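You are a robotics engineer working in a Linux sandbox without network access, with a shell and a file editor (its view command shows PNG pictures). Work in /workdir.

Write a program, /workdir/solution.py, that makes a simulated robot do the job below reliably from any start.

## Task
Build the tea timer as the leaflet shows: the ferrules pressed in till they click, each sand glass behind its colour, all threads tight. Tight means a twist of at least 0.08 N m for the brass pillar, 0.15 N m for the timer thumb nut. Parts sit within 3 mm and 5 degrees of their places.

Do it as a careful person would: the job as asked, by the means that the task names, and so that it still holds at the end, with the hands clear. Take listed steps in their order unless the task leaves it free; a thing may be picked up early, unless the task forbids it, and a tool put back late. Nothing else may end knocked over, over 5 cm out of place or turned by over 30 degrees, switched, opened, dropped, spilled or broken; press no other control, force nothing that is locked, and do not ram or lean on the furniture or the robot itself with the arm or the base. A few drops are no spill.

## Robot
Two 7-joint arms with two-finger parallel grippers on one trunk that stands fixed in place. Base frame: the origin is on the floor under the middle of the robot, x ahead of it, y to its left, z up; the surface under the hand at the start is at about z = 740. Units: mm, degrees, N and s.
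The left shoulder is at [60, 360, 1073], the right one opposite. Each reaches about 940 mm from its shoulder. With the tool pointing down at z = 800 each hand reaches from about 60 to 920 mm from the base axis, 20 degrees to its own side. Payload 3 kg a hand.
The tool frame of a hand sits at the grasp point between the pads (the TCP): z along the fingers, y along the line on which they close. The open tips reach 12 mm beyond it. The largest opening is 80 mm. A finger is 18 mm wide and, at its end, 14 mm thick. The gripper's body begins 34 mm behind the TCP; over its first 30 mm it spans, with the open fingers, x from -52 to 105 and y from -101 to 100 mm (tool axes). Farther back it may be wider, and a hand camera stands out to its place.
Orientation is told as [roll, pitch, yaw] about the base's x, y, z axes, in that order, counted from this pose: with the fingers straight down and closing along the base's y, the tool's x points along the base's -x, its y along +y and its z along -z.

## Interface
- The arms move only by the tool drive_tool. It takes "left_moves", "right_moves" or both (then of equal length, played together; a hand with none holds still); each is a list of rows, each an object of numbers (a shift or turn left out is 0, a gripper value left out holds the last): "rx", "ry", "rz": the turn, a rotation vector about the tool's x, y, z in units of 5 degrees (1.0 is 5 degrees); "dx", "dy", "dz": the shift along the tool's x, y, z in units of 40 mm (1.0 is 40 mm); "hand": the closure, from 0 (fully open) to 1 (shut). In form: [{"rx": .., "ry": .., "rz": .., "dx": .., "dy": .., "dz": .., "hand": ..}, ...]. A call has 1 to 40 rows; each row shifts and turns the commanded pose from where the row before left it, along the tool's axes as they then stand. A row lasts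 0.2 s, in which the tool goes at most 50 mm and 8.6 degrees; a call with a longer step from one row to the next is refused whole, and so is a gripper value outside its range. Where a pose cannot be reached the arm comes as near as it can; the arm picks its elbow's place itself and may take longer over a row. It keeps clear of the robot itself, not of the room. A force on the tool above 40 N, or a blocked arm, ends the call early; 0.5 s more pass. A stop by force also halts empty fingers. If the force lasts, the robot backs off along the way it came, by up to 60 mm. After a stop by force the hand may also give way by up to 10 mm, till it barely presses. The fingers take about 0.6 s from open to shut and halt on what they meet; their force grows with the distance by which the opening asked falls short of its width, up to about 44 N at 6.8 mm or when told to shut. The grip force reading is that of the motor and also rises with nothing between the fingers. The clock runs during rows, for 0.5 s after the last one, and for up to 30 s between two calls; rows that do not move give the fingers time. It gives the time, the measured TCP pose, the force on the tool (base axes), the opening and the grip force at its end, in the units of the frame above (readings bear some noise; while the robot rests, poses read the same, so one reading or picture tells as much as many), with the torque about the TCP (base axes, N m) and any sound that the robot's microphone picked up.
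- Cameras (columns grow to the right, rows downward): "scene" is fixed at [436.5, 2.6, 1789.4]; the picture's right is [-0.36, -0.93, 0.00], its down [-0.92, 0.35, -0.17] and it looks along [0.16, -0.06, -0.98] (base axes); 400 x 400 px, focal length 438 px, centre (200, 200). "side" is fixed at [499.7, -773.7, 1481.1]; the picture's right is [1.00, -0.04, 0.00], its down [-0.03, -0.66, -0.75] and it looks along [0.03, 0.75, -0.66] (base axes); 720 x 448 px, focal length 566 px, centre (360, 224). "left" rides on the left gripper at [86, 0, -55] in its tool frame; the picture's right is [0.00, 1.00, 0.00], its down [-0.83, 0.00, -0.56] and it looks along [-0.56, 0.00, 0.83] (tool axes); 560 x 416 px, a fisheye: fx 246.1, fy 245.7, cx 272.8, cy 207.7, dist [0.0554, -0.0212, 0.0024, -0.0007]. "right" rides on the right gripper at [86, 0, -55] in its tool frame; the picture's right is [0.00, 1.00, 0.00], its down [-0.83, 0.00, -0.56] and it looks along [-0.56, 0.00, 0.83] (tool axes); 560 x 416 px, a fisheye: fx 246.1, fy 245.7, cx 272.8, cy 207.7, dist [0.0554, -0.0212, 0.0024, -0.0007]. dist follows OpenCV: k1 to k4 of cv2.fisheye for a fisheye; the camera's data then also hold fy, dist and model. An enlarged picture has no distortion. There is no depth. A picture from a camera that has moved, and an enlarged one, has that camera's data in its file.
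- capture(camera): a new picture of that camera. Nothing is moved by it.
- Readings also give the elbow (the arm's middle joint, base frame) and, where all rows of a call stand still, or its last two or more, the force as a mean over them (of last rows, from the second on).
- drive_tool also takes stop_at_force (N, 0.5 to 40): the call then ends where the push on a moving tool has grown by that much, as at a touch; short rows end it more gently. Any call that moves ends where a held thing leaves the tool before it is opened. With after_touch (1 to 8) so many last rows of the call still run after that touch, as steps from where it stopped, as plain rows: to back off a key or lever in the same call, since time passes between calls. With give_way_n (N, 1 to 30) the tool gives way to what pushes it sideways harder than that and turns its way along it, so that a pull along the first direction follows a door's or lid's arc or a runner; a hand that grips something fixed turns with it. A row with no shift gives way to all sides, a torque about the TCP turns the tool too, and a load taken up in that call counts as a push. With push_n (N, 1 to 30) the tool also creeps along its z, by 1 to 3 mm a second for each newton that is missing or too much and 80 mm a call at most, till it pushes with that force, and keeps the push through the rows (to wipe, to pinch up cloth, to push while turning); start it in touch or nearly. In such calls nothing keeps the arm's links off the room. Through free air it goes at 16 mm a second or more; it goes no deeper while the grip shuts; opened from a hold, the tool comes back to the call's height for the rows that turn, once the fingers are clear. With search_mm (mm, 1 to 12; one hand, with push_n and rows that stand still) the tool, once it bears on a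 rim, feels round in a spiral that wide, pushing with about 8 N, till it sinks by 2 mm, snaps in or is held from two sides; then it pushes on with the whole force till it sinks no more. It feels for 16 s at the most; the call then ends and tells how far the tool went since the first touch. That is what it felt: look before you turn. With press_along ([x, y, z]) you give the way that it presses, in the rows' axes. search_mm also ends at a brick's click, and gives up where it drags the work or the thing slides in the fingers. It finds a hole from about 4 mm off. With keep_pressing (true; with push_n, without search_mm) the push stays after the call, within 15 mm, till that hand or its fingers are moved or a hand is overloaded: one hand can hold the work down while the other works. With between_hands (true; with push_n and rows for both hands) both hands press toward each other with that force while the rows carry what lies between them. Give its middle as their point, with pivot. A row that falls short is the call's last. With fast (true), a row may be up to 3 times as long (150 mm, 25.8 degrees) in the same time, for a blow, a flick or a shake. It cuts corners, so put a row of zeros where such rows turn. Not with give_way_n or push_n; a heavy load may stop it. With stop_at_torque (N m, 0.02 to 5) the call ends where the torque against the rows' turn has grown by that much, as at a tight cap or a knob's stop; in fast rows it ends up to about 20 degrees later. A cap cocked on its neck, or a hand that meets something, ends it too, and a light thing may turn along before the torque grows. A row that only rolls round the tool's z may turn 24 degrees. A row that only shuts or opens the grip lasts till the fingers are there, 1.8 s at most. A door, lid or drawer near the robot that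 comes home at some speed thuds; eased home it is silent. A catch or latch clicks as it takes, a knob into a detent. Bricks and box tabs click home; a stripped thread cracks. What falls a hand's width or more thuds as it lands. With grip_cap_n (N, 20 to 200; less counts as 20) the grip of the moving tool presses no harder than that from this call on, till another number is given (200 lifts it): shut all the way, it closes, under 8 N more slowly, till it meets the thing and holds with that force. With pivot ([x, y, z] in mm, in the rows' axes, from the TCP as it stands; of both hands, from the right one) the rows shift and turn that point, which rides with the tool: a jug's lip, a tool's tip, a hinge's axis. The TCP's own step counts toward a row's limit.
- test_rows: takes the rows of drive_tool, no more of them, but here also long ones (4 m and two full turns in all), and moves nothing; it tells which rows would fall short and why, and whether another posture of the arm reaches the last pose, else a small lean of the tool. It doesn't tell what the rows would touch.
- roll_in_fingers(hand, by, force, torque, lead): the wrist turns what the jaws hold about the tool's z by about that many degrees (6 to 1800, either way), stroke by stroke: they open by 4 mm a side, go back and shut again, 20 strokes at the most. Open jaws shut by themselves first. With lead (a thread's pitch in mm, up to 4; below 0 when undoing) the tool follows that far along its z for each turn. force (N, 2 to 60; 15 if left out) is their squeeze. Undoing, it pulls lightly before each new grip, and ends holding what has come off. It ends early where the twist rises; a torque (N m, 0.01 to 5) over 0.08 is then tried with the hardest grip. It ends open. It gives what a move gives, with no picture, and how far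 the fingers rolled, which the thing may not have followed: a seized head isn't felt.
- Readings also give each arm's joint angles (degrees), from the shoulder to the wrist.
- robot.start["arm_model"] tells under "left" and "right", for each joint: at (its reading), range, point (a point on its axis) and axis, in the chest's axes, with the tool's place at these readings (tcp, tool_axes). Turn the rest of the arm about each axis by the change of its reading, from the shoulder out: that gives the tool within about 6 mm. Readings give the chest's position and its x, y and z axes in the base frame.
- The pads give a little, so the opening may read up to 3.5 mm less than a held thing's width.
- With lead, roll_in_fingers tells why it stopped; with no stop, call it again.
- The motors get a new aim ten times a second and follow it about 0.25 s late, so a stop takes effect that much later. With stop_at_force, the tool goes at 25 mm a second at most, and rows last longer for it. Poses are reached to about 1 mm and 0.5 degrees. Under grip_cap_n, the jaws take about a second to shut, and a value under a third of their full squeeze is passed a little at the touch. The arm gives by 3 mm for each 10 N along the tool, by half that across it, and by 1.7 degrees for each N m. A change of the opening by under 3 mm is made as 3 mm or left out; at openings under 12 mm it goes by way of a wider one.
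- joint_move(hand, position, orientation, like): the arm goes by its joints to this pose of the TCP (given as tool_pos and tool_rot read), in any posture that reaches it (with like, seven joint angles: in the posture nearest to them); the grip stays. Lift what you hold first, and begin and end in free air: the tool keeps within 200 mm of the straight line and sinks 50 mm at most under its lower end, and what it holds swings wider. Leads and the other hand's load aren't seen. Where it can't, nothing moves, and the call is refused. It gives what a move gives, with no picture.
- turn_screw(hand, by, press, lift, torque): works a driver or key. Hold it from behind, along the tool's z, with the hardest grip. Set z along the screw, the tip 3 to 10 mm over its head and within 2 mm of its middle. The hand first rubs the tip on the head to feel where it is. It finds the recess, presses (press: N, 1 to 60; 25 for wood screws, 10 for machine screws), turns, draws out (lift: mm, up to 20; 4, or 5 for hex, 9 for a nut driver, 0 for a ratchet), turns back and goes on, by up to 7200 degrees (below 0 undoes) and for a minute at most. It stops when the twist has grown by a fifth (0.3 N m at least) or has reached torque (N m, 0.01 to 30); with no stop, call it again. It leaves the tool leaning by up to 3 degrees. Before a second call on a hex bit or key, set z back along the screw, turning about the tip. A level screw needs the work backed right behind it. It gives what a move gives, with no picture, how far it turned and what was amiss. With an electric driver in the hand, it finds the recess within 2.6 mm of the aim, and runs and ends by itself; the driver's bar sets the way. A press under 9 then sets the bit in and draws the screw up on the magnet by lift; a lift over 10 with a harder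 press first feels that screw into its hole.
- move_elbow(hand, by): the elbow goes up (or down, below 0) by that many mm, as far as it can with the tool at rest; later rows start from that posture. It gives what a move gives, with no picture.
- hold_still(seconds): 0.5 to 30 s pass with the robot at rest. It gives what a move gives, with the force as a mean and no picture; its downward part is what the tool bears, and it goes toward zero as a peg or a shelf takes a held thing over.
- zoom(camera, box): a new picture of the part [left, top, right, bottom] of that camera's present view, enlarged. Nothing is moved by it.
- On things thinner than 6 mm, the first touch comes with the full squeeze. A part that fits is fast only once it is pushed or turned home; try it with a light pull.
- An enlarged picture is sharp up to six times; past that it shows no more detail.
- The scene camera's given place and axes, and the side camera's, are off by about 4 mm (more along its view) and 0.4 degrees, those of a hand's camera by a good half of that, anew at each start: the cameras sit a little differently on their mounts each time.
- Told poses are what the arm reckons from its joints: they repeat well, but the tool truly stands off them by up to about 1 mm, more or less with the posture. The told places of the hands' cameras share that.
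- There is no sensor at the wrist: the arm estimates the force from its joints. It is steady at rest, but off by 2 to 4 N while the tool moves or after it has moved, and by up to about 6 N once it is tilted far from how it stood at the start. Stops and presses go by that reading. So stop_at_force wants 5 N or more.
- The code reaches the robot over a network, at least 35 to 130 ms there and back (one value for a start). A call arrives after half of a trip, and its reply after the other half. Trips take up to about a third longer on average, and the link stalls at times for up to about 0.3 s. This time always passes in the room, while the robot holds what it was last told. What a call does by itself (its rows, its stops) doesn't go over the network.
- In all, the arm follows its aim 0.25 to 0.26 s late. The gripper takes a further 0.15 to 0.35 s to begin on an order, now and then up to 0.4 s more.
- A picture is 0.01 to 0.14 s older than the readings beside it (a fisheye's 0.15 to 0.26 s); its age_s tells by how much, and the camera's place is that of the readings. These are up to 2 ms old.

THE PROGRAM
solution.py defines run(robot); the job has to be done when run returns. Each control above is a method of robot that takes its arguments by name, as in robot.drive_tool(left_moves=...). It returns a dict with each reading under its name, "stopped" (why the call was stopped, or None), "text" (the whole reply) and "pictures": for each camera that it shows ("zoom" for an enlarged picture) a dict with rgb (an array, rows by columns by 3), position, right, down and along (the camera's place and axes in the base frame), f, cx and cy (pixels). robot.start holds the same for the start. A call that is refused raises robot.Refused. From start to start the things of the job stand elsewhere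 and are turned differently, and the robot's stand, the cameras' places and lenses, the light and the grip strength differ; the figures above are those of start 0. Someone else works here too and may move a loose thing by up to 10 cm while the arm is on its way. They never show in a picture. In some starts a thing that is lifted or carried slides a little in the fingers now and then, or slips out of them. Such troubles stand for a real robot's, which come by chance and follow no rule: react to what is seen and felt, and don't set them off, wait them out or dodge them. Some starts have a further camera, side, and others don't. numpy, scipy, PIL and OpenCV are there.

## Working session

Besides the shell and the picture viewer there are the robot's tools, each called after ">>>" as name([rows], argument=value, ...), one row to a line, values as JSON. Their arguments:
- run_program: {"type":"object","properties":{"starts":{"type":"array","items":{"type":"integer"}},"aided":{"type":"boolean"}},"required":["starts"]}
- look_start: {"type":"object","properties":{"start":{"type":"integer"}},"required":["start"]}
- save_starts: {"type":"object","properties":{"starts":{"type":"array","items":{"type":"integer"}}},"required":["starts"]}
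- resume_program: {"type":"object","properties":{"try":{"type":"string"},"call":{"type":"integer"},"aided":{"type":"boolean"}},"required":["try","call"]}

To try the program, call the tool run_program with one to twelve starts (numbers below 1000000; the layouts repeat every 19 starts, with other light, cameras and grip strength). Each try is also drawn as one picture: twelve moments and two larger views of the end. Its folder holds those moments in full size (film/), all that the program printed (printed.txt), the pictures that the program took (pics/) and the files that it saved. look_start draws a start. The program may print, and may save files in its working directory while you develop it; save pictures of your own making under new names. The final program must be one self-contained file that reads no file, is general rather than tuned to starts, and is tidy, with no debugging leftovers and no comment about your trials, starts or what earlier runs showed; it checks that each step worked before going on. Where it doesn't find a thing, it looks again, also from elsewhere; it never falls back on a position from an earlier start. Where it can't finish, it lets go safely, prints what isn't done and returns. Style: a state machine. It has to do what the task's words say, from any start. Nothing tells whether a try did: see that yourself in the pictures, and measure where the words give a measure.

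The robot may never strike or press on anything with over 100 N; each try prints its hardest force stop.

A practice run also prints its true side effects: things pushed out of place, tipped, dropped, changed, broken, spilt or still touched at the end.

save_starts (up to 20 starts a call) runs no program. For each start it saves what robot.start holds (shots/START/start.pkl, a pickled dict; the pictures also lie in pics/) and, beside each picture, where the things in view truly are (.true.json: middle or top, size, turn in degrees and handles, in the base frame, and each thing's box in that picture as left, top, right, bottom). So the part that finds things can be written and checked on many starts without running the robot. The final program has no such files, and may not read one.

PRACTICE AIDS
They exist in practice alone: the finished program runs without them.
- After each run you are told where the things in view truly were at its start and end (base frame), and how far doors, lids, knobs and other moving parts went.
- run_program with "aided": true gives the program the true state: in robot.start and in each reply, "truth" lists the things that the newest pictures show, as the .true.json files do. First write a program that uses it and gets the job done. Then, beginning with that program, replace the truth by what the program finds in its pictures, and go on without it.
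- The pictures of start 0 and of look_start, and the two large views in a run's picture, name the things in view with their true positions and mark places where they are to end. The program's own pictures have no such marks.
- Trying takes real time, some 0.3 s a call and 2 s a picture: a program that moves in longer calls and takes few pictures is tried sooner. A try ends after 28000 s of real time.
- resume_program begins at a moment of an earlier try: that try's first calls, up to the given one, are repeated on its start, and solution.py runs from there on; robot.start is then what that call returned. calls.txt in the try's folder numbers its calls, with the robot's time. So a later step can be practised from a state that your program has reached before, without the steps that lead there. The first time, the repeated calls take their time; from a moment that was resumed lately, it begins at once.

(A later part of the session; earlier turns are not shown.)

```bash
cd /workdir; cat src/f_job.py
```

```text
# ---------------------------------------------------------------- the job

class State(enum.Enum):
    SURVEY = enum.auto()
    CALIBRATE = enum.auto()
    MOVE_BASE = enum.auto()
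    CHOOSE = enum.auto()
    EXAMINE = enum.auto()
    RESCUE = enum.auto()
    FIND = enum.auto()
    GRASP = enum.auto()
    ALIGN = enum.auto()
    INSERT = enum.auto()
    INSPECT = enum.auto()
    SCREW = enum.auto()
    PRESS = enum.auto()
    RECOVER = enum.auto()
    FINISH = enum.auto()
    END = enum.auto()


SURVEY_SPOTS = ((430, 260), (680, 300), (600, 40))
MOST_TROUBLES = 10  # in one step of the leaflet
MOST_STATES = 120   # in one step of the leaflet
# Where a part is tried beside its slot's middle, along the tool's x and y. The camera is least sure of x.
BESIDE = sorted(grid(np.arange(-3, 4.0), 0.9 * np.arange(-2, 3)), key=lambda p: math.hypot(p[0], 1.5 * p[1]))[1:21]


class Builder:
    """The state machine: each state is a method that returns the next state."""

    def __init__(self, robot):
        self.robot = robot
        self.arms = [Arm(robot, side) for side in ("right", "left")]
        self.steps = leaflet_steps()
        self.base, self.loose, self.shunned = None, [], []
        self.arm = self.plan = self.hold = self.stray = None
        self.surveys = self.base_moves = self.troubles = self.states = self.misses = self.clicks = 0
        self.fastened = self.in_slot = False

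    def run(self):
        state = State.SURVEY
        while state is not State.END:
            self.states += 1
            try:
                following = getattr(self, state.name.lower())()
            except (Trouble, self.robot.Refused) as trouble:
                print(f"{state.name.lower()}: {trouble}")
                self.troubles += 1
                following = State.RECOVER
            given_up = self.troubles > MOST_TROUBLES or self.states > MOST_STATES
            state = State.END if state is State.FINISH else State.FINISH if given_up else following

    # What is known

    @property
    def step(self):
        return next((step for step in self.steps if not step.done), None)

    def fitted(self, base=None):
        return [step.on(base or self.base) for step in self.steps if step.done]

    def others(self, thing=None):
        return [t for t in self.loose if t is not thing] + [self.base] + self.fitted()

    def held(self):
        arm = self.arm
        return Thing(self.plan.thing.name, arm.place + arm.axes @ self.hold.foot, arm.axes @ self.hold.axes)

    def carry_height(self, angles):
        """The TCP's height at which the hand and its load pass over everything while turning to these angles."""
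        path = tool_axes(np.linspace(self.arm.angles, angles, 5))
        depth = hand_depth(path, self.arm.gap).max()
        if self.hold is not None:
            depth = max(depth, -(path[:, 2] @ self.hold.foot).min())
        return CARRY_HEIGHT + depth

    # Shared moves

    def use(self, arm):
        """Gives the table to one arm."""
        if self.arm not in (None, arm):
            self.arm.park()
        self.arm = arm

    def go_above(self, place, angles, opening=None):
        self.arm.travel(at_height(place, max(place[2], self.carry_height(angles))), angles, opening)

    def look_at_plan(self):
        """Brings the open hand to where its camera sees the planned grasp."""
        plan = self.plan
        self.use(plan.arm)
        self.go_above(plan.place + LOOK_RISE * UP, plan.angles, plan.opening)
        self.arm.lower(plan.place + LOOK_RISE * UP)

    def close_in(self):
        """Brings the open hand down round the thing of the plan."""
        self.arm.lower(self.plan.place + 32 * UP, self.plan.angles)
        self.arm.lower(self.plan.place)

    def lift(self):
        self.loose = [thing for thing in self.loose if thing is not self.plan.thing]
        self.arm.rise(self.arm.place[2] + 26, step=4)
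        self.arm.rise(self.carry_height(self.arm.angles), step=20)

    def bring(self, part, yaw):
        """Brings the held part to stand as `part` does, correcting till its foot is just there."""
        arm = self.arm
        arm.lower(*self.hold.pose(part, yaw))
        for _ in range(3):
            miss = part.place - self.held().place
            if math.hypot(*miss[:2]) > 0.2:
                arm.lower(arm.place + miss, arm.angles)

    def check_grip(self):
        if abs(self.arm.gap - self.plan.thing.kind.width) > 2.2:
            raise Trouble(f"the {self.plan.thing.name} is not in the fingers")

    def let_go(self, play=FINGER_PLAY):
        self.arm.fingers(self.arm.gap + play)
        self.hold = None

    def set_down(self):
        """Stands the held part on the open table."""
        arm, self.in_slot = self.arm, False
        arm.rise(self.carry_height(arm.angles), step=15)
        for plan, spare in plan_rests(self.arms, arm, self.hold, self.plan.thing.name, self.others()):
            above = at_height(plan.place, self.carry_height(plan.angles))
            if arm.reaches((above, plan.angles), (plan.place, plan.angles)):
                self.go_above(plan.place, plan.angles)
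                arm.lower(plan.place + (spare + 9) * UP)
                for _ in range(2):
                    if arm.place[2] > plan.place[2] + 1:
                        arm.feel_down(plan.place[2] - 4, force=5, step=1.0)
                self.let_go(24)
                self.loose.append(plan.thing)
                arm.rise(arm.place[2] + 30, step=6)
                return
        raise Trouble("there is no room to set the part down")

    def free_hand(self):
        """Sets down or lets go of what the working hand has, and raises it."""
        arm = self.arm
        if arm is not None:
            arm.drive([{}] * 3)
            if self.hold is not None and arm.holds:
                self.set_down()
            elif arm.shut:
                self.let_go()
            self.hold = None
            arm.rise(CLEAR_HEIGHT, step=12)

    def measure_base(self, extra=()):
        """Looks at the base from where the hand is; returns the view, which also holds `extra`."""
        view = self.arm.look(np.vstack([self.base.to_room(DOT_PLACES), *extra]), 18)
        base = base_seen(view, self.base)
        if base is None:
            raise Trouble("the base is not where it was")
        self.base = base
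        return view

    def sight_base(self):
        """Measures the base from above the slot with the hand still empty, for a part that will hide the dots."""
        slot = plan_slot(self.plan.arm, self.plan.hold, self.step, self.base, self.others())
        if slot.cost < math.inf:
            self.use(slot.arm)
            self.go_above(slot.place, slot.angles, slot.opening)
            self.measure_base()

    def measure_hold(self):
        """Looks at how the part sits in the fingers."""
        arm = self.arm
        view = arm.look(self.held().points(), 10)
        part = held_seen(view, self.held())
        if part is None:
            raise Trouble(f"the {self.plan.thing.name} is not seen in the hand")
        self.hold = Hold((part.place - arm.place) @ arm.axes, arm.axes.T @ part.axes)

    # States

    def survey(self):
        """Looks over the table from above, each time from other places."""
        shift = 45 * about_z(self.surveys * 137.0)[:, 0] * bool(self.surveys)
        self.surveys += 1
        for arm in self.arms:
            arm.park()
        views = [View(self.robot.capture(camera="scene")["pictures"]["scene"])]
        for arm in self.arms:
            for x, y in SURVEY_SPOTS:
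                arm.go(shift + [x, y * arm.sign, 1010], [0, 0, shift[0] / 2], opening=80)
                views.append(arm.look())
            arm.park()
        self.arm = None
        placed = [step for step in self.steps if step.done or self.in_slot and step is self.step]
        wanted = {name: kind.count - sum(step.name == name for step in placed) for name, kind in KINDS.items()}
        things = find_things(views, wanted, [self.base] + self.loose if self.base else [],
                             lambda base: [step.on(base) for step in placed], self.shunned)
        if not any(thing.name == "base" for thing in things):
            raise Trouble("the base is not seen")
        self.base = next(thing for thing in things if thing.name == "base")
        self.loose = [thing for thing in things if thing is not self.base]
        return State.CALIBRATE

    def calibrate(self):
        """Finds how the camera sits on each hand that can reach the base, from looks at the dots all round."""
        for arm in sorted(self.arms, key=lambda arm: -apart(arm.shoulder, self.base.place)):
            if not arm.calibrated and apart(arm.shoulder, self.base.place) < BASE_REACH + 5:
                dots, near = self.base.to_room(DOT_PLACES), cloud(self.others())
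                near = near[np.linalg.norm((near - dots[1])[:, :2], axis=1) < 170]
                low = np.clip(near[:, 2].max() + 25, 850, CLEAR_HEIGHT)
                self.use(arm)
                views = arm.look_round(dots, 24, [(960, 5), (low, 95), (low, 5), (low, -85), (low, -175), (960, -175)])
                mount, base, error = calibrate(views, self.base)
                if error > 0.5:
                    raise Trouble("the base's dots were not seen clearly")
                arm.mount, arm.calibrated, self.base = mount, True, base
        if self.in_slot:
            return State.INSPECT
        if self.steps[0].done or self.base_moves >= 3 or can_build(self.arms, self.steps, self.base, self.loose):
            return State.CHOOSE
        return State.MOVE_BASE

    def move_base(self):
        """Lifts the base by its outer sockets to where the arms have room and reach."""
        self.base_moves += 1
        move = plan_base_move(self.arms, self.steps, self.base, self.loose)
        if move is None:
            return State.CHOOSE
        arm, yaw, goal, lift = move
        side, middle = yaw - self.base.yaw, np.array([0, SLOT_LINE, 28.0])
        self.use(arm)
        self.go_above(self.base.to_room(middle), [0, 0, yaw], SOCKET_GRIP)
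        arm.lower(self.base.to_room(middle) + 50 * UP)
        self.measure_base()
        grip = self.base.to_room(middle)
        arm.lower(grip + 16 * UP, [0, 0, yaw + wrap(self.base.yaw + side - yaw)])
        arm.lower(grip + 10 * UP)
        arm.feel_down(grip[2] - 4)
        if arm.place[2] > grip[2] + 1:
            raise Trouble("the fingertips missed the sockets")
        arm.go(arm.place + 0.5 * UP)
        arm.fingers(0)
        height = arm.place[2]
        try:
            if abs(arm.gap - 52.3) > 2.5:
                raise Trouble("the base is not in the fingers")
            arm.rise(height + lift + 4, step=4)
            angles = arm.angles + [0, 0, wrap(goal.yaw - self.base.yaw)]
            arm.move(at_height(goal.to_room(middle), arm.aim[2]), angles, step=5, stop_at_force=12)
        finally:
            arm.move(at_height(arm.place, height - 3), [0, 0, arm.angles[2]], step=1.5, stop_at_force=10)
            arm.fingers(SOCKET_GRIP)
        arm.rise(height + 40, step=10)
        return State.SURVEY

    def choose(self):
        """Sees to stray parts first; then plans the next step of the leaflet."""
        if self.step is None:
            return State.FINISH
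        self.stray = next((thing for thing in self.loose if thing.unsure or thing.fallen), None)
        if self.stray:
            return State.EXAMINE if self.stray.unsure else State.RESCUE
        self.plan = plan_transfer(self.arms, self.step, self.base, self.loose, self.fitted())
        if self.plan is None:
            raise Trouble(f"no {self.step.name} is seen within reach")
        self.misses, self.fastened, self.clicks = 0, False, sum(arm.clicks for arm in self.arms)
        return State.FIND

    def examine(self):
        """Looks at a stray part from all round, to learn how it lies."""
        guess = self.stray
        self.use(min(self.arms, key=lambda arm: apart(arm.shoulder, guess.place) - 80 * arm.calibrated))
        height = max(CLEAR_HEIGHT, guess.middle[2] + 150)
        self.loose.remove(guess)
        tour = [(height, wrist) for wrist in (95, 5, -85, -175)]
        views = self.arm.look_round(guess.points(), guess.kind.range + 6, tour, stand_off=64)
        thing = examine_views(views, guess, self.others())
        if thing is None:
            self.shunned.append(guess.middle)
            raise Trouble(f"no {guess.name} lies where one was thought to be")
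        self.loose.append(thing)
        return State.CHOOSE

    def rescue(self):
        """Takes a fallen part with a tilted hand, and sets it down with the hand tilted the other way."""
        thing = self.stray
        for plan in plan_rescues(self.arms, thing, self.others(thing))[:30]:
            self.use(plan.arm)
            self.arm.rise(CLEAR_HEIGHT)
            above = at_height(plan.place, max(plan.place[2] + 32, self.carry_height(plan.angles)))
            if self.arm.reaches((above, plan.angles), (plan.place, plan.angles)):
                break
        else:
            self.loose.remove(thing)
            raise Trouble(f"the fallen {thing.name} cannot be reached")
        self.plan, thing.unsure = plan, True
        self.arm.travel(above, plan.angles, plan.opening)
        self.close_in()
        self.arm.fingers(0, thing.kind.squeeze)
        if not self.arm.holds:
            raise Trouble(f"the fallen {thing.name} is not in the fingers")
        self.hold = plan.hold
        upright = (self.arm.axes @ plan.hold.axes)[:, 2] @ thing.axes[:, 2] > 0.99
        self.lift()
        if upright and thing.kind.slender:
            self.measure_hold()
        self.set_down()
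        return State.CHOOSE

    def find(self):
        """Goes above the part and measures where it stands."""
        guess = self.plan.thing
        if guess.name == "bar":
            self.sight_base()
        self.look_at_plan()
        thing = standing_seen(self.arm.look(guess.points(), 22), guess)
        if thing is None:
            guess.unsure = True
            return State.CHOOSE
        moved = apart(thing.place, guess.place)
        self.plan.follow(thing)
        return State.CHOOSE if moved > 9 else State.GRASP

    def grasp(self):
        """Takes the part and lifts it clear."""
        arm, plan = self.arm, self.plan
        self.close_in()
        foot = (plan.thing.place - arm.place) @ arm.axes * [1, 0, 1]
        arm.fingers(0, plan.thing.kind.squeeze)
        self.check_grip()
        self.hold = Hold(foot, plan.hold.axes)
        self.lift()
        self.check_grip()
        return State.ALIGN

    def align(self):
        """Carries the part above its slot, and measures both."""
        arm, step = self.arm, self.step
        slot = plan_slot(arm, self.hold, step, self.base, self.others())
        if slot.cost == math.inf:
            raise Trouble(f"this arm cannot bring the {step.name} to its slot")
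        above, self.plan.angles = step.on(self.base, CARRY_HEIGHT), slot.angles
        if step.name == "bar":
            across = self.base.axes[:, 1]
            above.place += math.copysign(70, (arm.shoulder - above.place) @ across) * across
        self.go_above(*self.hold.pose(above, slot.angles[2]))
        self.check_grip()
        if step.name != "bar":
            self.measure_base()
        elif not glasses_seen(arm.look(cloud(self.fitted())), self.base):
            raise Trouble("the base is not where it was")
        self.measure_hold()
        self.in_slot = True
        if step.name != "bar":
            arm.lower(*self.hold.pose(step.on(self.base, step.entry + HOVER), slot.angles[2]))
            self.measure_base()
        return State.INSERT

    def insert(self):
        """Lets the part down into its slot; tries again beside it where it stops on the rim."""
        arm, step, yaw = self.arm, self.step, self.plan.angles[2]
        full = step.entry - step.landed
        arm.lower(*self.hold.pose(step.on(self.base, step.entry + 10), yaw))
        for beside in [(0, 0)] + BESIDE[self.misses:self.misses + 4]:
            part = step.on(self.base, step.entry + 4)
            part.place += about_z(yaw)[:, :2] @ beside
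            self.bring(part, yaw)
            bottom = arm.place[2] - self.held().place[2] + step.landed
            for _ in range(2):
                if arm.place[2] > bottom + 2:
                    arm.feel_down(bottom - 3)
            self.check_grip()
            if arm.place[2] - bottom < max(full - 3.5, full / 2):
                self.let_go()
                return State.INSPECT
            arm.rise(bottom + full + 6, step=4)
        self.misses += 4
        if self.misses >= len(BESIDE):
            raise Trouble(f"the {step.name} does not go into its slot")
        return State.ALIGN

    def inspect(self):
        """Looks at the part in its slot, and decides what it still needs."""
        step = self.step
        plan = plan_visit(sorted(self.arms, key=lambda arm: arm is not self.arm), step, self.base, self.others())
        if plan is None:
            raise Trouble(f"the {step.name}'s slot is out of reach")
        self.plan = plan
        self.look_at_plan()
        part = sunk_seen(self.measure_base([plan.thing.points()]), step, self.base)
        if part is None:
            self.in_slot = False
            raise Trouble(f"the {step.name} is not in its slot")
        if part.place[2] > step.landed + 2.5:
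            self.in_slot, part.unsure = False, True
            self.loose.append(part)
            return State.CHOOSE
        plan.follow(step.on(self.base, part.place[2]))
        if step.torque and (not self.fastened or part.place[2] > step.home + 2.8):
            return State.SCREW
        if step.home < step.landed and not self.fastened:
            return State.PRESS
        step.done, self.in_slot, self.troubles, self.states = True, False, 0, 0
        print(f"{step.name} fitted")
        return State.CHOOSE

    def screw(self):
        """Turns a pillar or a nut down till it is tight; one that got tight too high is first turned back."""
        arm, step = self.arm, self.step
        self.close_in()
        arm.fingers(0)
        self.check_grip()
        if self.fastened:
            self.troubles += 1
            arm.roll(-540, 2 * step.torque)
        self.fastened, left = False, 360 * (step.landed - step.home + 2.5)
        while left > 0 and not self.fastened:
            rolled, self.fastened = arm.roll(1800, step.torque)
            left -= max(rolled, 200)
        if not self.fastened:
            raise Trouble(f"the {step.name} does not get tight")
        return State.INSPECT

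    def press(self):
        """Presses a ferrule with the shut fingertips, harder each time, till it clicks."""
        arm, step = self.arm, self.step
        top = step.on(self.base, step.landed + KINDS[step.name].height + 12).place
        arm.fingers(0)
        arm.lower(top + 32 * UP)
        arm.lower(top + 4 * UP)
        for force, pace in ((25, 1.5), (38, 2.0), (40, 5.0)):
            if not self.fastened:
                arm.feel_down(top[2] - 22, force, pace)
                arm.go(top + 4 * UP, step=5)
            self.fastened = sum(arm.clicks for arm in self.arms) > self.clicks
        if not self.fastened:
            raise Trouble("the ferrule did not click")
        return State.INSPECT

    def recover(self):
        """Frees the hand, so that the table can be looked over anew."""
        self.free_hand()
        return State.SURVEY

    def finish(self):
        """Tells what is left undone, and takes the hands away."""
        undone = [step.name for step in self.steps if not step.done]
        print("not done: " + ", ".join(undone) if undone else "the tea timer is built")
        self.free_hand()
        for arm in self.arms:
            arm.park()
        return State.END


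def run(robot):
    Builder(robot).run()
```

```bash
cd /workdir; cat src/z_debug.py dev/drop.py dev/sol.py dev/log.sh dev/ex1.py; ls runs dev
```

```text
# ---- development only
import pickle as _pk, sys as _sys, os as _os, traceback as _tb, builtins as _bi, resource as _rs, time as _tm
np.set_printoptions(precision=2, suppress=True, linewidth=200)
_D = dict(views=[], t=0, truth=[], b=None, n=0, fits=[], surveys=[])
_LOG = open('log.txt', 'w')
def _log(*a): _bi.print(*a, file=_LOG, flush=True)
def print(*a):
    _log('>>', *a)
    if 'fitted' not in str(a[0]): _bi.print(f"#{_D['n']}", *a)
def _tname(t):
    n = t['name'].split(); return n[0] + ' glass' if n[-1] == 'glass' else n[-1]
def _true(name, place):
    ts = [t for t in _D['truth'] if _tname(t) == name]
    return min(ts, key=lambda t: apart(t['centre'], place)) if ts else None
def _near(name, place):
    t = _true(name, place)
    return f" TRUE{t['centre']} z{t['foot_top_z'][0]} yaw{t['yaw']} tilt{t['tilt']}" if t else ''
def _why(r):
    s = r.get('stopped') or ''
    for k, v in (('changed by as much', 'TOUCH'), ('torque asked', 'TIGHT')):
        if k in s: return v + ' ' + ' '.join(s.split()[2:4]) * (v == 'TOUCH')
    return s[:140]
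class _Spy:
    def __init__(s, r): s._r = r
    def __getattr__(s, k):
        v = getattr(s._r, k)
        if k in ('start', 'Refused'): return v
        def call(**kw):
            r = v(**kw); _D['n'] += 1
            _D['t'] = r.get('time', _D['t'])
            if r.get('pictures'): _D['truth'] = r.get('truth') or []
            side = kw.get('hand') or ('left' if 'left_moves' in kw else 'right')
            heard = [l for l in r['text'].splitlines() if l.startswith('heard')]
            if k == 'test_rows':
                if 'every row is in reach' not in r['text']: _log('      test_rows:', r['text'][:200].replace('\n', ' '))
            elif side + '_tool_pos' in r and (r.get('stopped') or heard or k == 'roll_in_fingers'):
                _log(f"      #{_D['n']} {_D['t']:.0f} {k[:5]} p{r[side+'_tool_pos']} F{r[side+'_ft_force']} gap {r[side+'_finger_gap']} {r.get('fingers rolled','')} {_why(r)} {heard or ''}")
            elif heard: _log('      ', k, heard)
            return r
        return call
_fit = fit
def fit(views, solids, place, axes, doubt, reach=4.0, frame=np.eye(3), about=0.0):
    r = _fit(views, solids, place, axes, doubt, reach, frame, about)
    _D['fits'].append(r[2])
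    return r
_look = Arm.look
def _lk(self, points=None, margin=0.0):
    v = _look(self, points, margin); b = _D['b']; _D['fits'] = []
    _D['views'].append(dict(n=_D['n'], caller=_sys._getframe(1).f_code.co_name, state=_D.get('state'), side=self.side, mount=self.mount, truth=_D['truth'],
        step=b.step and (b.step.name, b.step.along), hold=b.hold and (b.hold.foot, b.hold.axes), hand=v.hand, white=v.white,
        things=[(t.name, t.place.copy(), t.axes.copy(), t.unsure, t.examined) for t in (b.others() if b.base else [])],
        stray=b.stray and (b.stray.name, b.stray.place.copy(), b.stray.axes.copy()), target=b.plan and (b.plan.thing.name, b.plan.thing.place.copy(), b.plan.thing.axes.copy()),
        pic=dict(f=v.f[0], fy=v.f[1], cx=v.centre[0], cy=v.centre[1], model='fisheye' if v.dist is not None else None, dist=v.dist,
                 position=v.told[0], right=v.told[1][0], down=v.told[1][1], along=v.told[1][2])))
    return v
Arm.look = _lk
def _sc(): return ' sc%.2f' % max(_D['fits'], default=0)
def _desc(t): return 'None' if t is None else f"{t.name} mid{t.middle} z{t.place[2]:.1f} lean {t.lean:.0f} hd {heading(t.axes[:, 0 if t.kind.period else 2]):.1f}" + _near(t.name, t.middle)
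def _fn(name, after):
    f = globals()[name]
    def g(*a):
        r = f(*a); _log(f"   #{_D['n']} {name}: {after(r, *a)}"); return r
    globals()[name] = g
_fn('calibrate', lambda r, v, b: f"{r[0]} rms {r[2]:.2f} {r[1].place[:2]} {r[1].yaw:.1f}" + _near('base', b.place))
_fn('base_seen', lambda r, v, g: (f"{r.place[:2]} {r.yaw:.2f}" if r else 'None') + _sc() + _near('base', g.place)[:40])
_fn('glasses_seen', lambda r, v, b: f"{r} {[round(float(contrast([v], s.on(b).kind.solids, s.on(b).place[None], b.axes, (3.0,))[0]), 2) for s in leaflet_steps()[5:8]]}")
_lower = Arm.lower
def _lw(self, place, angles=None):
    p0 = self.place; _lower(self, place, angles)
    if _sys._getframe(1).f_code.co_name == 'bring': _log(f'      asked {place - p0} got {self.place - p0} ang {self.angles - self.aim_angles}')
Arm.lower = _lw
_fn('standing_seen', lambda r, v, g: _desc(r) + _sc())
_fn('sunk_seen', lambda r, v, s, b: _desc(r) + _sc())
_fn('examine_views', lambda r, v, g, o: _desc(r) + _sc() + (' way %.3f' % (hollow_end(v, r) if r.kind.bore else sand_end(v, r)) if r and r.name not in ('bar', 'pillar') else '') + ('' if r else _near(g.name, g.place)))
_fn('held_seen', lambda r, v, g: (f"foot {(g.place - v.hand[0]) @ v.hand[1]} -> {(r.place - v.hand[0]) @ v.hand[1]} turn {turn_vector(r.axes @ g.axes.T) @ v.hand[1]} gap {v.hand[2]} mid{r.middle}" if r else 'None') + ' sc%.2f,%.2f' % tuple(_D['fits'][-2:]) + _near(g.name, g.place))
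def _wrap(name, after):
    f = getattr(Builder, name)
    def g(self, *a):
        if name.upper() in State.__members__: _D['state'] = name
        c = _tm.process_time()
        r = f(self, *a)
        s = after(self, r, *a)
        if s is not None: _log(f"   #{_D['n']} {_D['t']:.0f}s {name}: {s}" + (' cpu%.0f' % (_tm.process_time() - c) if _tm.process_time() - c > 5 else ''))
        return r
    setattr(Builder, name, g)
_wrap('survey', lambda b, r: ' '.join(f"{t.name[:5]}({t.place[0]:.0f},{t.place[1]:.0f}{',%.0f,l%.0f?' % (t.middle[2], t.lean) if t.unsure else ''})" for t in [b.base] + b.loose))
_wrap('choose', lambda b, r: r.name if r is not State.FIND else f"{b.step.name} {b.step.along} {b.plan.arm.side} cost {b.plan.cost:.0f} angles {b.plan.angles} open {b.plan.opening:.0f}")
_wrap('bring', lambda b, r, part, yaw: f"miss {((b.held().place - part.place) @ b.arm.axes)} off {((b.held().place - b.step.on(b.base).place) @ about_z(yaw))[:2]} lean {b.held().lean:.1f}")
_wrap('lift', lambda b, r: f"{b.arm.side} cost {b.plan.cost:.0f} at {b.plan.place} {b.plan.angles} gap {b.arm.gap}" if _D['state'] == 'rescue' else None)
_wrap('set_down', lambda b, r: f"{b.loose[-1].place} {b.arm.angles}")
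_wrap('calibrate', lambda b, r: r.name)
_wrap('insert', lambda b, r: r.name)
_wrap('inspect', lambda b, r: r.name + ' ' + b.plan.arm.side)
for _n in ('find', 'grasp', 'screw', 'press', 'move_base', 'align', 'recover', 'examine', 'rescue', 'finish'): _wrap(_n, lambda b, r: None)
def run(robot):
    b = _D['b'] = Builder(_Spy(robot))
    _log(_os.getcwd())
    if '_setup' in globals(): _setup(b)
    try:
        b.run()
    except Exception:
        _log(_tb.format_exc()); raise
    finally:
        _pk.dump(_D['views'], open('views.pkl', 'wb'))
        print('END t=%.0f undone %d surveys %d mem %dMB' % (_D['t'], sum(not s.done for s in b.steps), b.surveys, _rs.getrusage(0).ru_maxrss / 1024))

_TESTS = {20: ['ferrule', 'nut', 'pillar', 'nut', 'yellow glass'], 22: ['pillar', 'red glass', 'ferrule', 'bar', 'nut'], 7: ['nut', 'ferrule', 'ferrule', 'red glass', 'ferrule'], 25: ['bar', 'yellow glass', 'nut', 'pillar', 'ferrule']}
def _setup(b):
    import re
    m = re.search(r'start(\d+)', _os.getcwd()); n = int(m.group(1)) if m else -1
    if n not in _TESTS: return
    full = leaflet_steps()
    b.steps = [next(s for s in leaflet_steps() if s.name == name) for name in _TESTS[n]]
    b.base_moves = 3
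    st = dict(dropped=False); rng = np.random.default_rng(n)
    def align():
        arm = b.arm
        if not st['dropped']:
            st['dropped'] = True
            goal = arm.place + (b.step.on(b.base).place - arm.place) * [1, 1, 0] * rng.uniform(0.4, 0.9)
            tilt = 15 if b.step.name == 'bar' else rng.uniform(25, 45) if KINDS[b.step.name].slender else rng.uniform(45, 65)
            arm.move(goal + 30 * UP, arm.angles + [0, tilt, 0])
            try: arm.drive([{'hand': 0.0}, {}, {}])
            except Trouble: pass
            arm.fingers(0)
            raise Trouble('TEST DROP ' + b.step.name)
        st['dropped'] = False
        b.measure_hold(); b.set_down(); b.loose[-1].unsure = False
        print('TEST OK', b.step.name)
        b.steps.pop(0); b.troubles = b.states = 0
        return State.CHOOSE
    b.align = align
import sys, glob
sys.path.insert(0,'/workdir/dev')
from ld import *
for _f in sorted(glob.glob('/workdir/src/[a-f]_*.py')): exec(compile(open(_f).read(),_f,'exec'))
np.set_printoptions(precision=2, suppress=True, linewidth=200)
def view_of(x):
    return View(dict(x['pic'],rgb=rgb(x)),x['white'],x['hand']).remount(x['mount'])
def overlay(im,v,solids,place,axes,col=(0,255,255)):
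    for s in solids:
        p,o,c=s.outline(((v.eye-place)@axes)[None]); p=p[c]@axes.T+place
        sh=v.pixels(p)[2]
        for u,k in zip(v.project(p),sh): cv2.circle(im,(int(u[0]),int(u[1])),3,col if k else (255,0,0),-1)
    return im
import json
def tname(t):
    n=t['name'].split(); return n[0]+' glass' if n[-1]=='glass' else n[-1]
def surveys(run):
    """lists of (views, truth, info)"""
    V=load(run); d='/workdir/runs/'+run
    sc=sorted([f for f in glob.glob(d+'/pics/*_scene.png') if not os.path.basename(f).startswith('000_')],key=lambda f:int(os.path.basename(f).split('_')[0]))
    S=[x for x in V if x['caller']=='survey']
    for k,f in enumerate(sc):
        xs=S[6*k:6*k+6]
        if len(xs)<6: break
        j=json.load(open(f[:-4]+'.json')); j['rgb']=cv2.imread(f)[...,::-1].copy()
        T={(t['name'],tuple(t['centre'])):t for x in xs for t in x['truth']}
        yield [View(j)]+[view_of(x) for x in xs], list(T.values()), xs
def thing_of(t): return Thing(t[0],t[1],t[2],*t[3:])
def examines(run):
    X=[x for x in load(run) if x['state']=='examine']
    for i in range(0,len(X)-3,4):
        xs=X[i:i+4]; g=thing_of(xs[0]['stray'])
        T=[t for x in xs for t in x['truth'] if tname(t)==g.name]
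        yield xs[-1]['n'],[view_of(x) for x in xs],g,[thing_of(t) for t in xs[0]['things']],min(T,key=lambda t:apart(t['centre'],g.middle),default=None)
#!/bin/bash
sed -E 's/ +/ /g; s/_seen//; s/\[ /[/g; s/ TRUE\[([-0-9]+)\.0, ([-0-9]+)\.0, ([-0-9]+)\.0\]/ T(\1,\2,\3)/; s/ z[0-9.]+ yaw[-0-9.]+ tilt/ t/; s/ lean 0 hd [-0-9.]+//; s/([0-9]{3}\.[0-9])[0-9]/\1/g; s/stopped in row [0-9]+ \([a-z]+ hand\): //; s/\(the readings[^[]*//' /workdir/runs/$1/log.txt
exec(open('/workdir/dev/sol.py').read())
import time
for run in sys.argv[1:]:
    for n,views,g,others,T in examines(run):
        t0=time.time(); r=examine_views(views,g,others)
        print(run,n,g.name,r and (r.name,r.middle.round(1),round(r.lean),round(float(hollow_end(views,r) if r.kind.bore else sand_end(views,r)),3)),T and (T['centre'],T['tilt']),'%.1fs'%(time.time()-t0))
dev:
b1.py
b2.py
common.py
drop.py
e1.py
e2.py
e3.py
e4.py
e5.py
e6.py
ex1.py
kin.py
lay.py
ld.py
lib.py
log.sh
m.py
mk.sh
mont.py
n1.py
n2.py
p1.py
s1.py
sol.py
sv1.py
sv2.py
sv3.py
t1.py
t2.py
times.sh
v1.py
v2.py
v3.py
v4.py
v5.py
vis.py
x1.py

runs:
002_start8
003_start8
004_start8
005_start15
006_start15
007_start15
008_start15
009_start15
010_start0
010_start3
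010_start7
010_start9
012_start17
012_start5
013_start1
013_start17
013_start5
013_start8
014_start1
015_start2
015_start20
015_start22
015_start25
015_start7
015_start8
016_start2
016_start20
016_start22
017_start2
017_start20
017_start25
017_start7
```

```bash
cd /workdir; dev/log.sh 017_start20 | cut -c1-220 | tail -40; echo ======; dev/log.sh 017_start7 | cut -c1-220 | tail -30; echo =====; dev/log.sh 017_start25 | cut -c1-220 | head -30
```

```text
 #528 925s choose: RESCUE
>> rescue: the fallen pillar cannot be reached
 #553 960s survey: base(505,-102) bar(751,-94) pilla(765,-319) ferru(674,-29) ferru(655,273) green(736,95) red g(745,149) yello(726,41) nut(638,-168) board(764,-279) holde(735,95) ferru(420,60) nut(520,-260) leafl(960,-1
 #553 960s calibrate: CHOOSE
 #553 960s choose: EXAMINE
 #565 examine_views: pillar mid[632.8 -112.6 748.7] z748.8 lean 90 hd 74.9 T(633,-111,749) t90 sc0.82
 #565 984s choose: RESCUE
>> rescue: the fallen pillar cannot be reached
 #590 1022s survey: base(505,-102) bar(751,-94) pilla(765,-319) ferru(674,-29) ferru(655,273) green(736,95) red g(745,149) yello(726,41) nut(638,-168) board(764,-279) holde(735,95) ferru(420,60) nut(520,-260) leafl(960,-
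 #590 1022s calibrate: CHOOSE
 #590 1022s choose: EXAMINE
 #602 examine_views: pillar mid[632.9 -112.5 748.9] z749.4 lean 90 hd 74.7 T(633,-111,749) t90 sc0.82
 #602 1048s choose: RESCUE
>> rescue: the fallen pillar cannot be reached
 #627 1083s survey: base(505,-102) bar(751,-94) pilla(765,-319) ferru(674,-29) ferru(655,273) green(736,95) red g(745,149) yello(726,41) nut(638,-168) board(764,-279) holde(735,95) ferru(420,60) nut(520,-260) leafl(960,-
 #627 1083s calibrate: CHOOSE
 #627 1083s choose: EXAMINE
 #639 examine_views: pillar mid[632.8 -112.5 748.8] z749.3 lean 90 hd 74.8 T(633,-111,749) t90 sc0.83
 #639 1109s choose: RESCUE
>> rescue: the fallen pillar cannot be reached
 #664 1146s survey: base(505,-102) bar(751,-94) pilla(765,-319) ferru(674,-29) ferru(655,273) green(736,95) red g(745,149) yello(726,41) nut(638,-168) board(764,-279) holde(735,95) ferru(420,60) nut(520,-260) leafl(960,-
 #664 1146s calibrate: CHOOSE
 #664 1146s choose: EXAMINE
 #676 examine_views: pillar mid[632.9 -112.6 748.9] z749.4 lean 90 hd 74.8 T(633,-111,749) t90 sc0.81
 #676 1170s choose: RESCUE
>> rescue: the fallen pillar cannot be reached
 #701 1208s survey: base(505,-102) bar(751,-94) pilla(765,-319) ferru(674,-29) ferru(655,273) green(736,95) red g(745,149) yello(726,41) nut(638,-168) board(764,-279) holde(735,95) ferru(420,60) nut(520,-260) leafl(960,-
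 #701 1208s calibrate: CHOOSE
 #701 1208s choose: EXAMINE
 #713 examine_views: pillar mid[633.0 -112.4 748.9] z749.5 lean 91 hd 74.8 T(633,-111,749) t90 sc0.80
 #713 1234s choose: RESCUE
>> rescue: the fallen pillar cannot be reached
 #738 1270s survey: base(505,-102) bar(751,-94) pilla(765,-319) ferru(674,-29) ferru(655,273) green(736,95) red g(745,149) yello(726,41) nut(638,-168) board(764,-279) holde(735,95) ferru(420,60) nut(520,-260) leafl(960,-
 #738 1270s calibrate: CHOOSE
 #738 1270s choose: EXAMINE
 #750 examine_views: pillar mid[633.0 -112.5 748.7] z748.9 lean 90 hd 74.7 T(633,-111,749) t90 sc0.82
 #750 1295s choose: RESCUE
>> rescue: the fallen pillar cannot be reached
>> not done: pillar, nut, yellow glass
>> END t=1305 undone 3 surveys 15 mem 283MB
======
 #839 1518s survey: base(631,76) bar(433,-14) pilla(751,21) pilla(734,-57) ferru(479,163) ferru(521,268) green(661,371) yello(649,318) nut(642,248) board(742,-18) nut(420,-161) ferru(580,-160) leafl(920,40) holde(661,372
 #839 1518s calibrate: CHOOSE
 #839 1518s choose: EXAMINE
 #851 examine_views: red glass mid[609. 196.6 750.3] z750.6 lean 90 hd -148.9 T(608,197,750) t90 sc0.36 way 0.002
 #851 1542s choose: RESCUE
>> rescue: the fallen red glass cannot be reached
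 #876 1580s survey: base(631,76) bar(433,-14) pilla(751,21) pilla(734,-57) ferru(479,163) ferru(521,268) green(661,371) yello(649,318) nut(642,248) board(742,-18) nut(420,-161) ferru(580,-160) leafl(920,40) holde(661,372
 #876 1580s calibrate: CHOOSE
 #876 1580s choose: EXAMINE
 #888 examine_views: None sc0.35 T(608,197,750) t90
>> examine: no red glass lies where one was thought to be
 #913 1646s survey: base(631,76) bar(433,-14) pilla(751,21) pilla(734,-57) ferru(479,163) ferru(521,268) green(661,371) yello(649,318) nut(642,248) board(742,-18) nut(420,-161) ferru(580,-160) holde(661,372) leafl(920,40
 #913 1646s calibrate: CHOOSE
 #913 1646s choose: EXAMINE
 #926 examine_views: red glass mid[608.4 196.4 750.0] z750.0 lean 90 hd 31.5 T(608,197,750) t90 sc0.38 way -0.001
 #926 1670s choose: RESCUE
>> rescue: the fallen red glass cannot be reached
 #951 1707s survey: base(631,76) bar(433,-14) pilla(751,21) pilla(734,-57) ferru(479,163) ferru(521,268) green(661,371) yello(649,318) nut(642,248) board(742,-18) nut(420,-161) ferru(580,-160) leafl(920,40) holde(661,372
 #951 1707s calibrate: CHOOSE
 #951 1707s choose: EXAMINE
 #964 examine_views: red glass mid[609.2 196.8 750.1] z750.3 lean 90 hd -149.3 T(608,197,750) t90 sc0.35 way 0.001
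 #964 1733s choose: RESCUE
>> rescue: the fallen red glass cannot be reached
 #989 1773s survey: base(631,76) bar(433,-14) pilla(751,21) pilla(734,-57) ferru(479,163) ferru(521,268) green(661,371) yello(649,318) nut(642,248) board(742,-18) nut(420,-161) ferru(580,-160) leafl(920,40) holde(661,372
 #989 1773s calibrate: CHOOSE
 #989 1773s choose: EXAMINE
 #1001 examine_views: None sc0.30 T(608,197,750) t90
>> examine: no red glass lies where one was thought to be
>> not done: red glass, ferrule
>> END t=1808 undone 2 surveys 18 mem 286MB
=====
/workdir/runs/017_start25
 #23 31s survey: base(724,-76) bar(526,-198) pilla(786,-320) pilla(764,-244) ferru(606,101) ferru(535,-41) ferru(567,175) green(721,158) red g(727,212) yello(713,102) nut(636,-217) nut(623,-409) board(775,-282) holde(720
 #49 calibrate: [2.14 -0.94 -1.76 -0.04 -0.26 0.01] rms 0.14 [723.1 -75.57] 75.8 T(723,-75,756) t0
 #76 calibrate: [0. -0.13 2. -0.23 0.01 -0. ] rms 0.17 [723.6 -76.38] 76.1 T(723,-75,756) t0
 #76 114s calibrate: CHOOSE
 #76 114s choose: bar 0 right cost 0 angles [0. 0. -50.21] open 50
 #79 base: [723.5 -76.19] 75.94 sc0.96 T(723,-75,756) z740.0 yaw76.
 #83 standing: bar mid[526.6 -196.7 747.4] z740.0 T(526,-196,747) t0 sc0.86
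 #90 140 drive p[618.3, -136.7, 946.3] F[-0.5, -0.9, -2.3] gap 79.6 ['heard: thud']
>> align: TEST DROP bar
 #116 176s survey: base(724,-76) pilla(786,-320) pilla(764,-244) ferru(606,101) ferru(535,-41) ferru(567,175) green(721,158) red g(727,212) yello(713,102) nut(636,-217) nut(623,-409) board(775,-282) holde(720,157) bar(64
 #116 176s calibrate: CHOOSE
 #116 176s choose: bar 0 right cost 7 angles [0. 0. 113.6] open 50
 #119 base: [723.5 -76.46] 76.05 sc0.99 T(723,-75,756) z740.0 yaw76.
 #123 standing: bar mid[638.6 -144.9 747.4] z739.9 T(636,-142,758) t45 sc0.55
>> grasp: the bar is not in the fingers
 #153 240s survey: base(724,-76) pilla(786,-320) pilla(764,-244) ferru(606,101) ferru(535,-41) ferru(567,175) green(721,158) red g(727,212) yello(713,102) nut(636,-217) nut(623,-409) board(775,-282) holde(720,157) leafl(
 #153 240s calibrate: CHOOSE
 #153 240s choose: EXAMINE
 #165 examine_views: None sc0.04 T(639,-141,758) t90
>> examine: no bar lies where one was thought to be
 #189 298s survey: base(724,-76) pilla(786,-320) pilla(764,-244) ferru(606,101) ferru(535,-41) ferru(567,175) green(721,158) red g(727,212) yello(713,102) nut(636,-217) nut(623,-409) board(775,-282) holde(720,157) bar(65
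 #189 298s calibrate: CHOOSE
 #189 298s choose: bar 0 right cost 8 angles [0. 0. 114.4] open 50
 #193 base: [723.2 -76.55] 76.04 sc0.98 T(723,-75,756) z740.0 yaw76.
 #197 standing: None sc0.31
 #197 317s choose: EXAMINE
 #210 examine_views: None sc0.33 T(639,-141,758) t90
>> examine: no bar lies where one was thought to be
 #235 373s survey: base(723,-77) pilla(786,-320) pilla(764,-244) ferru(606,101) ferru(535,-41) ferru(567,175) green(721,158) red g(727,212) yello(713,102) nut(636,-217) nut(623,-409) board(775,-282) holde(720,157) leafl(
```

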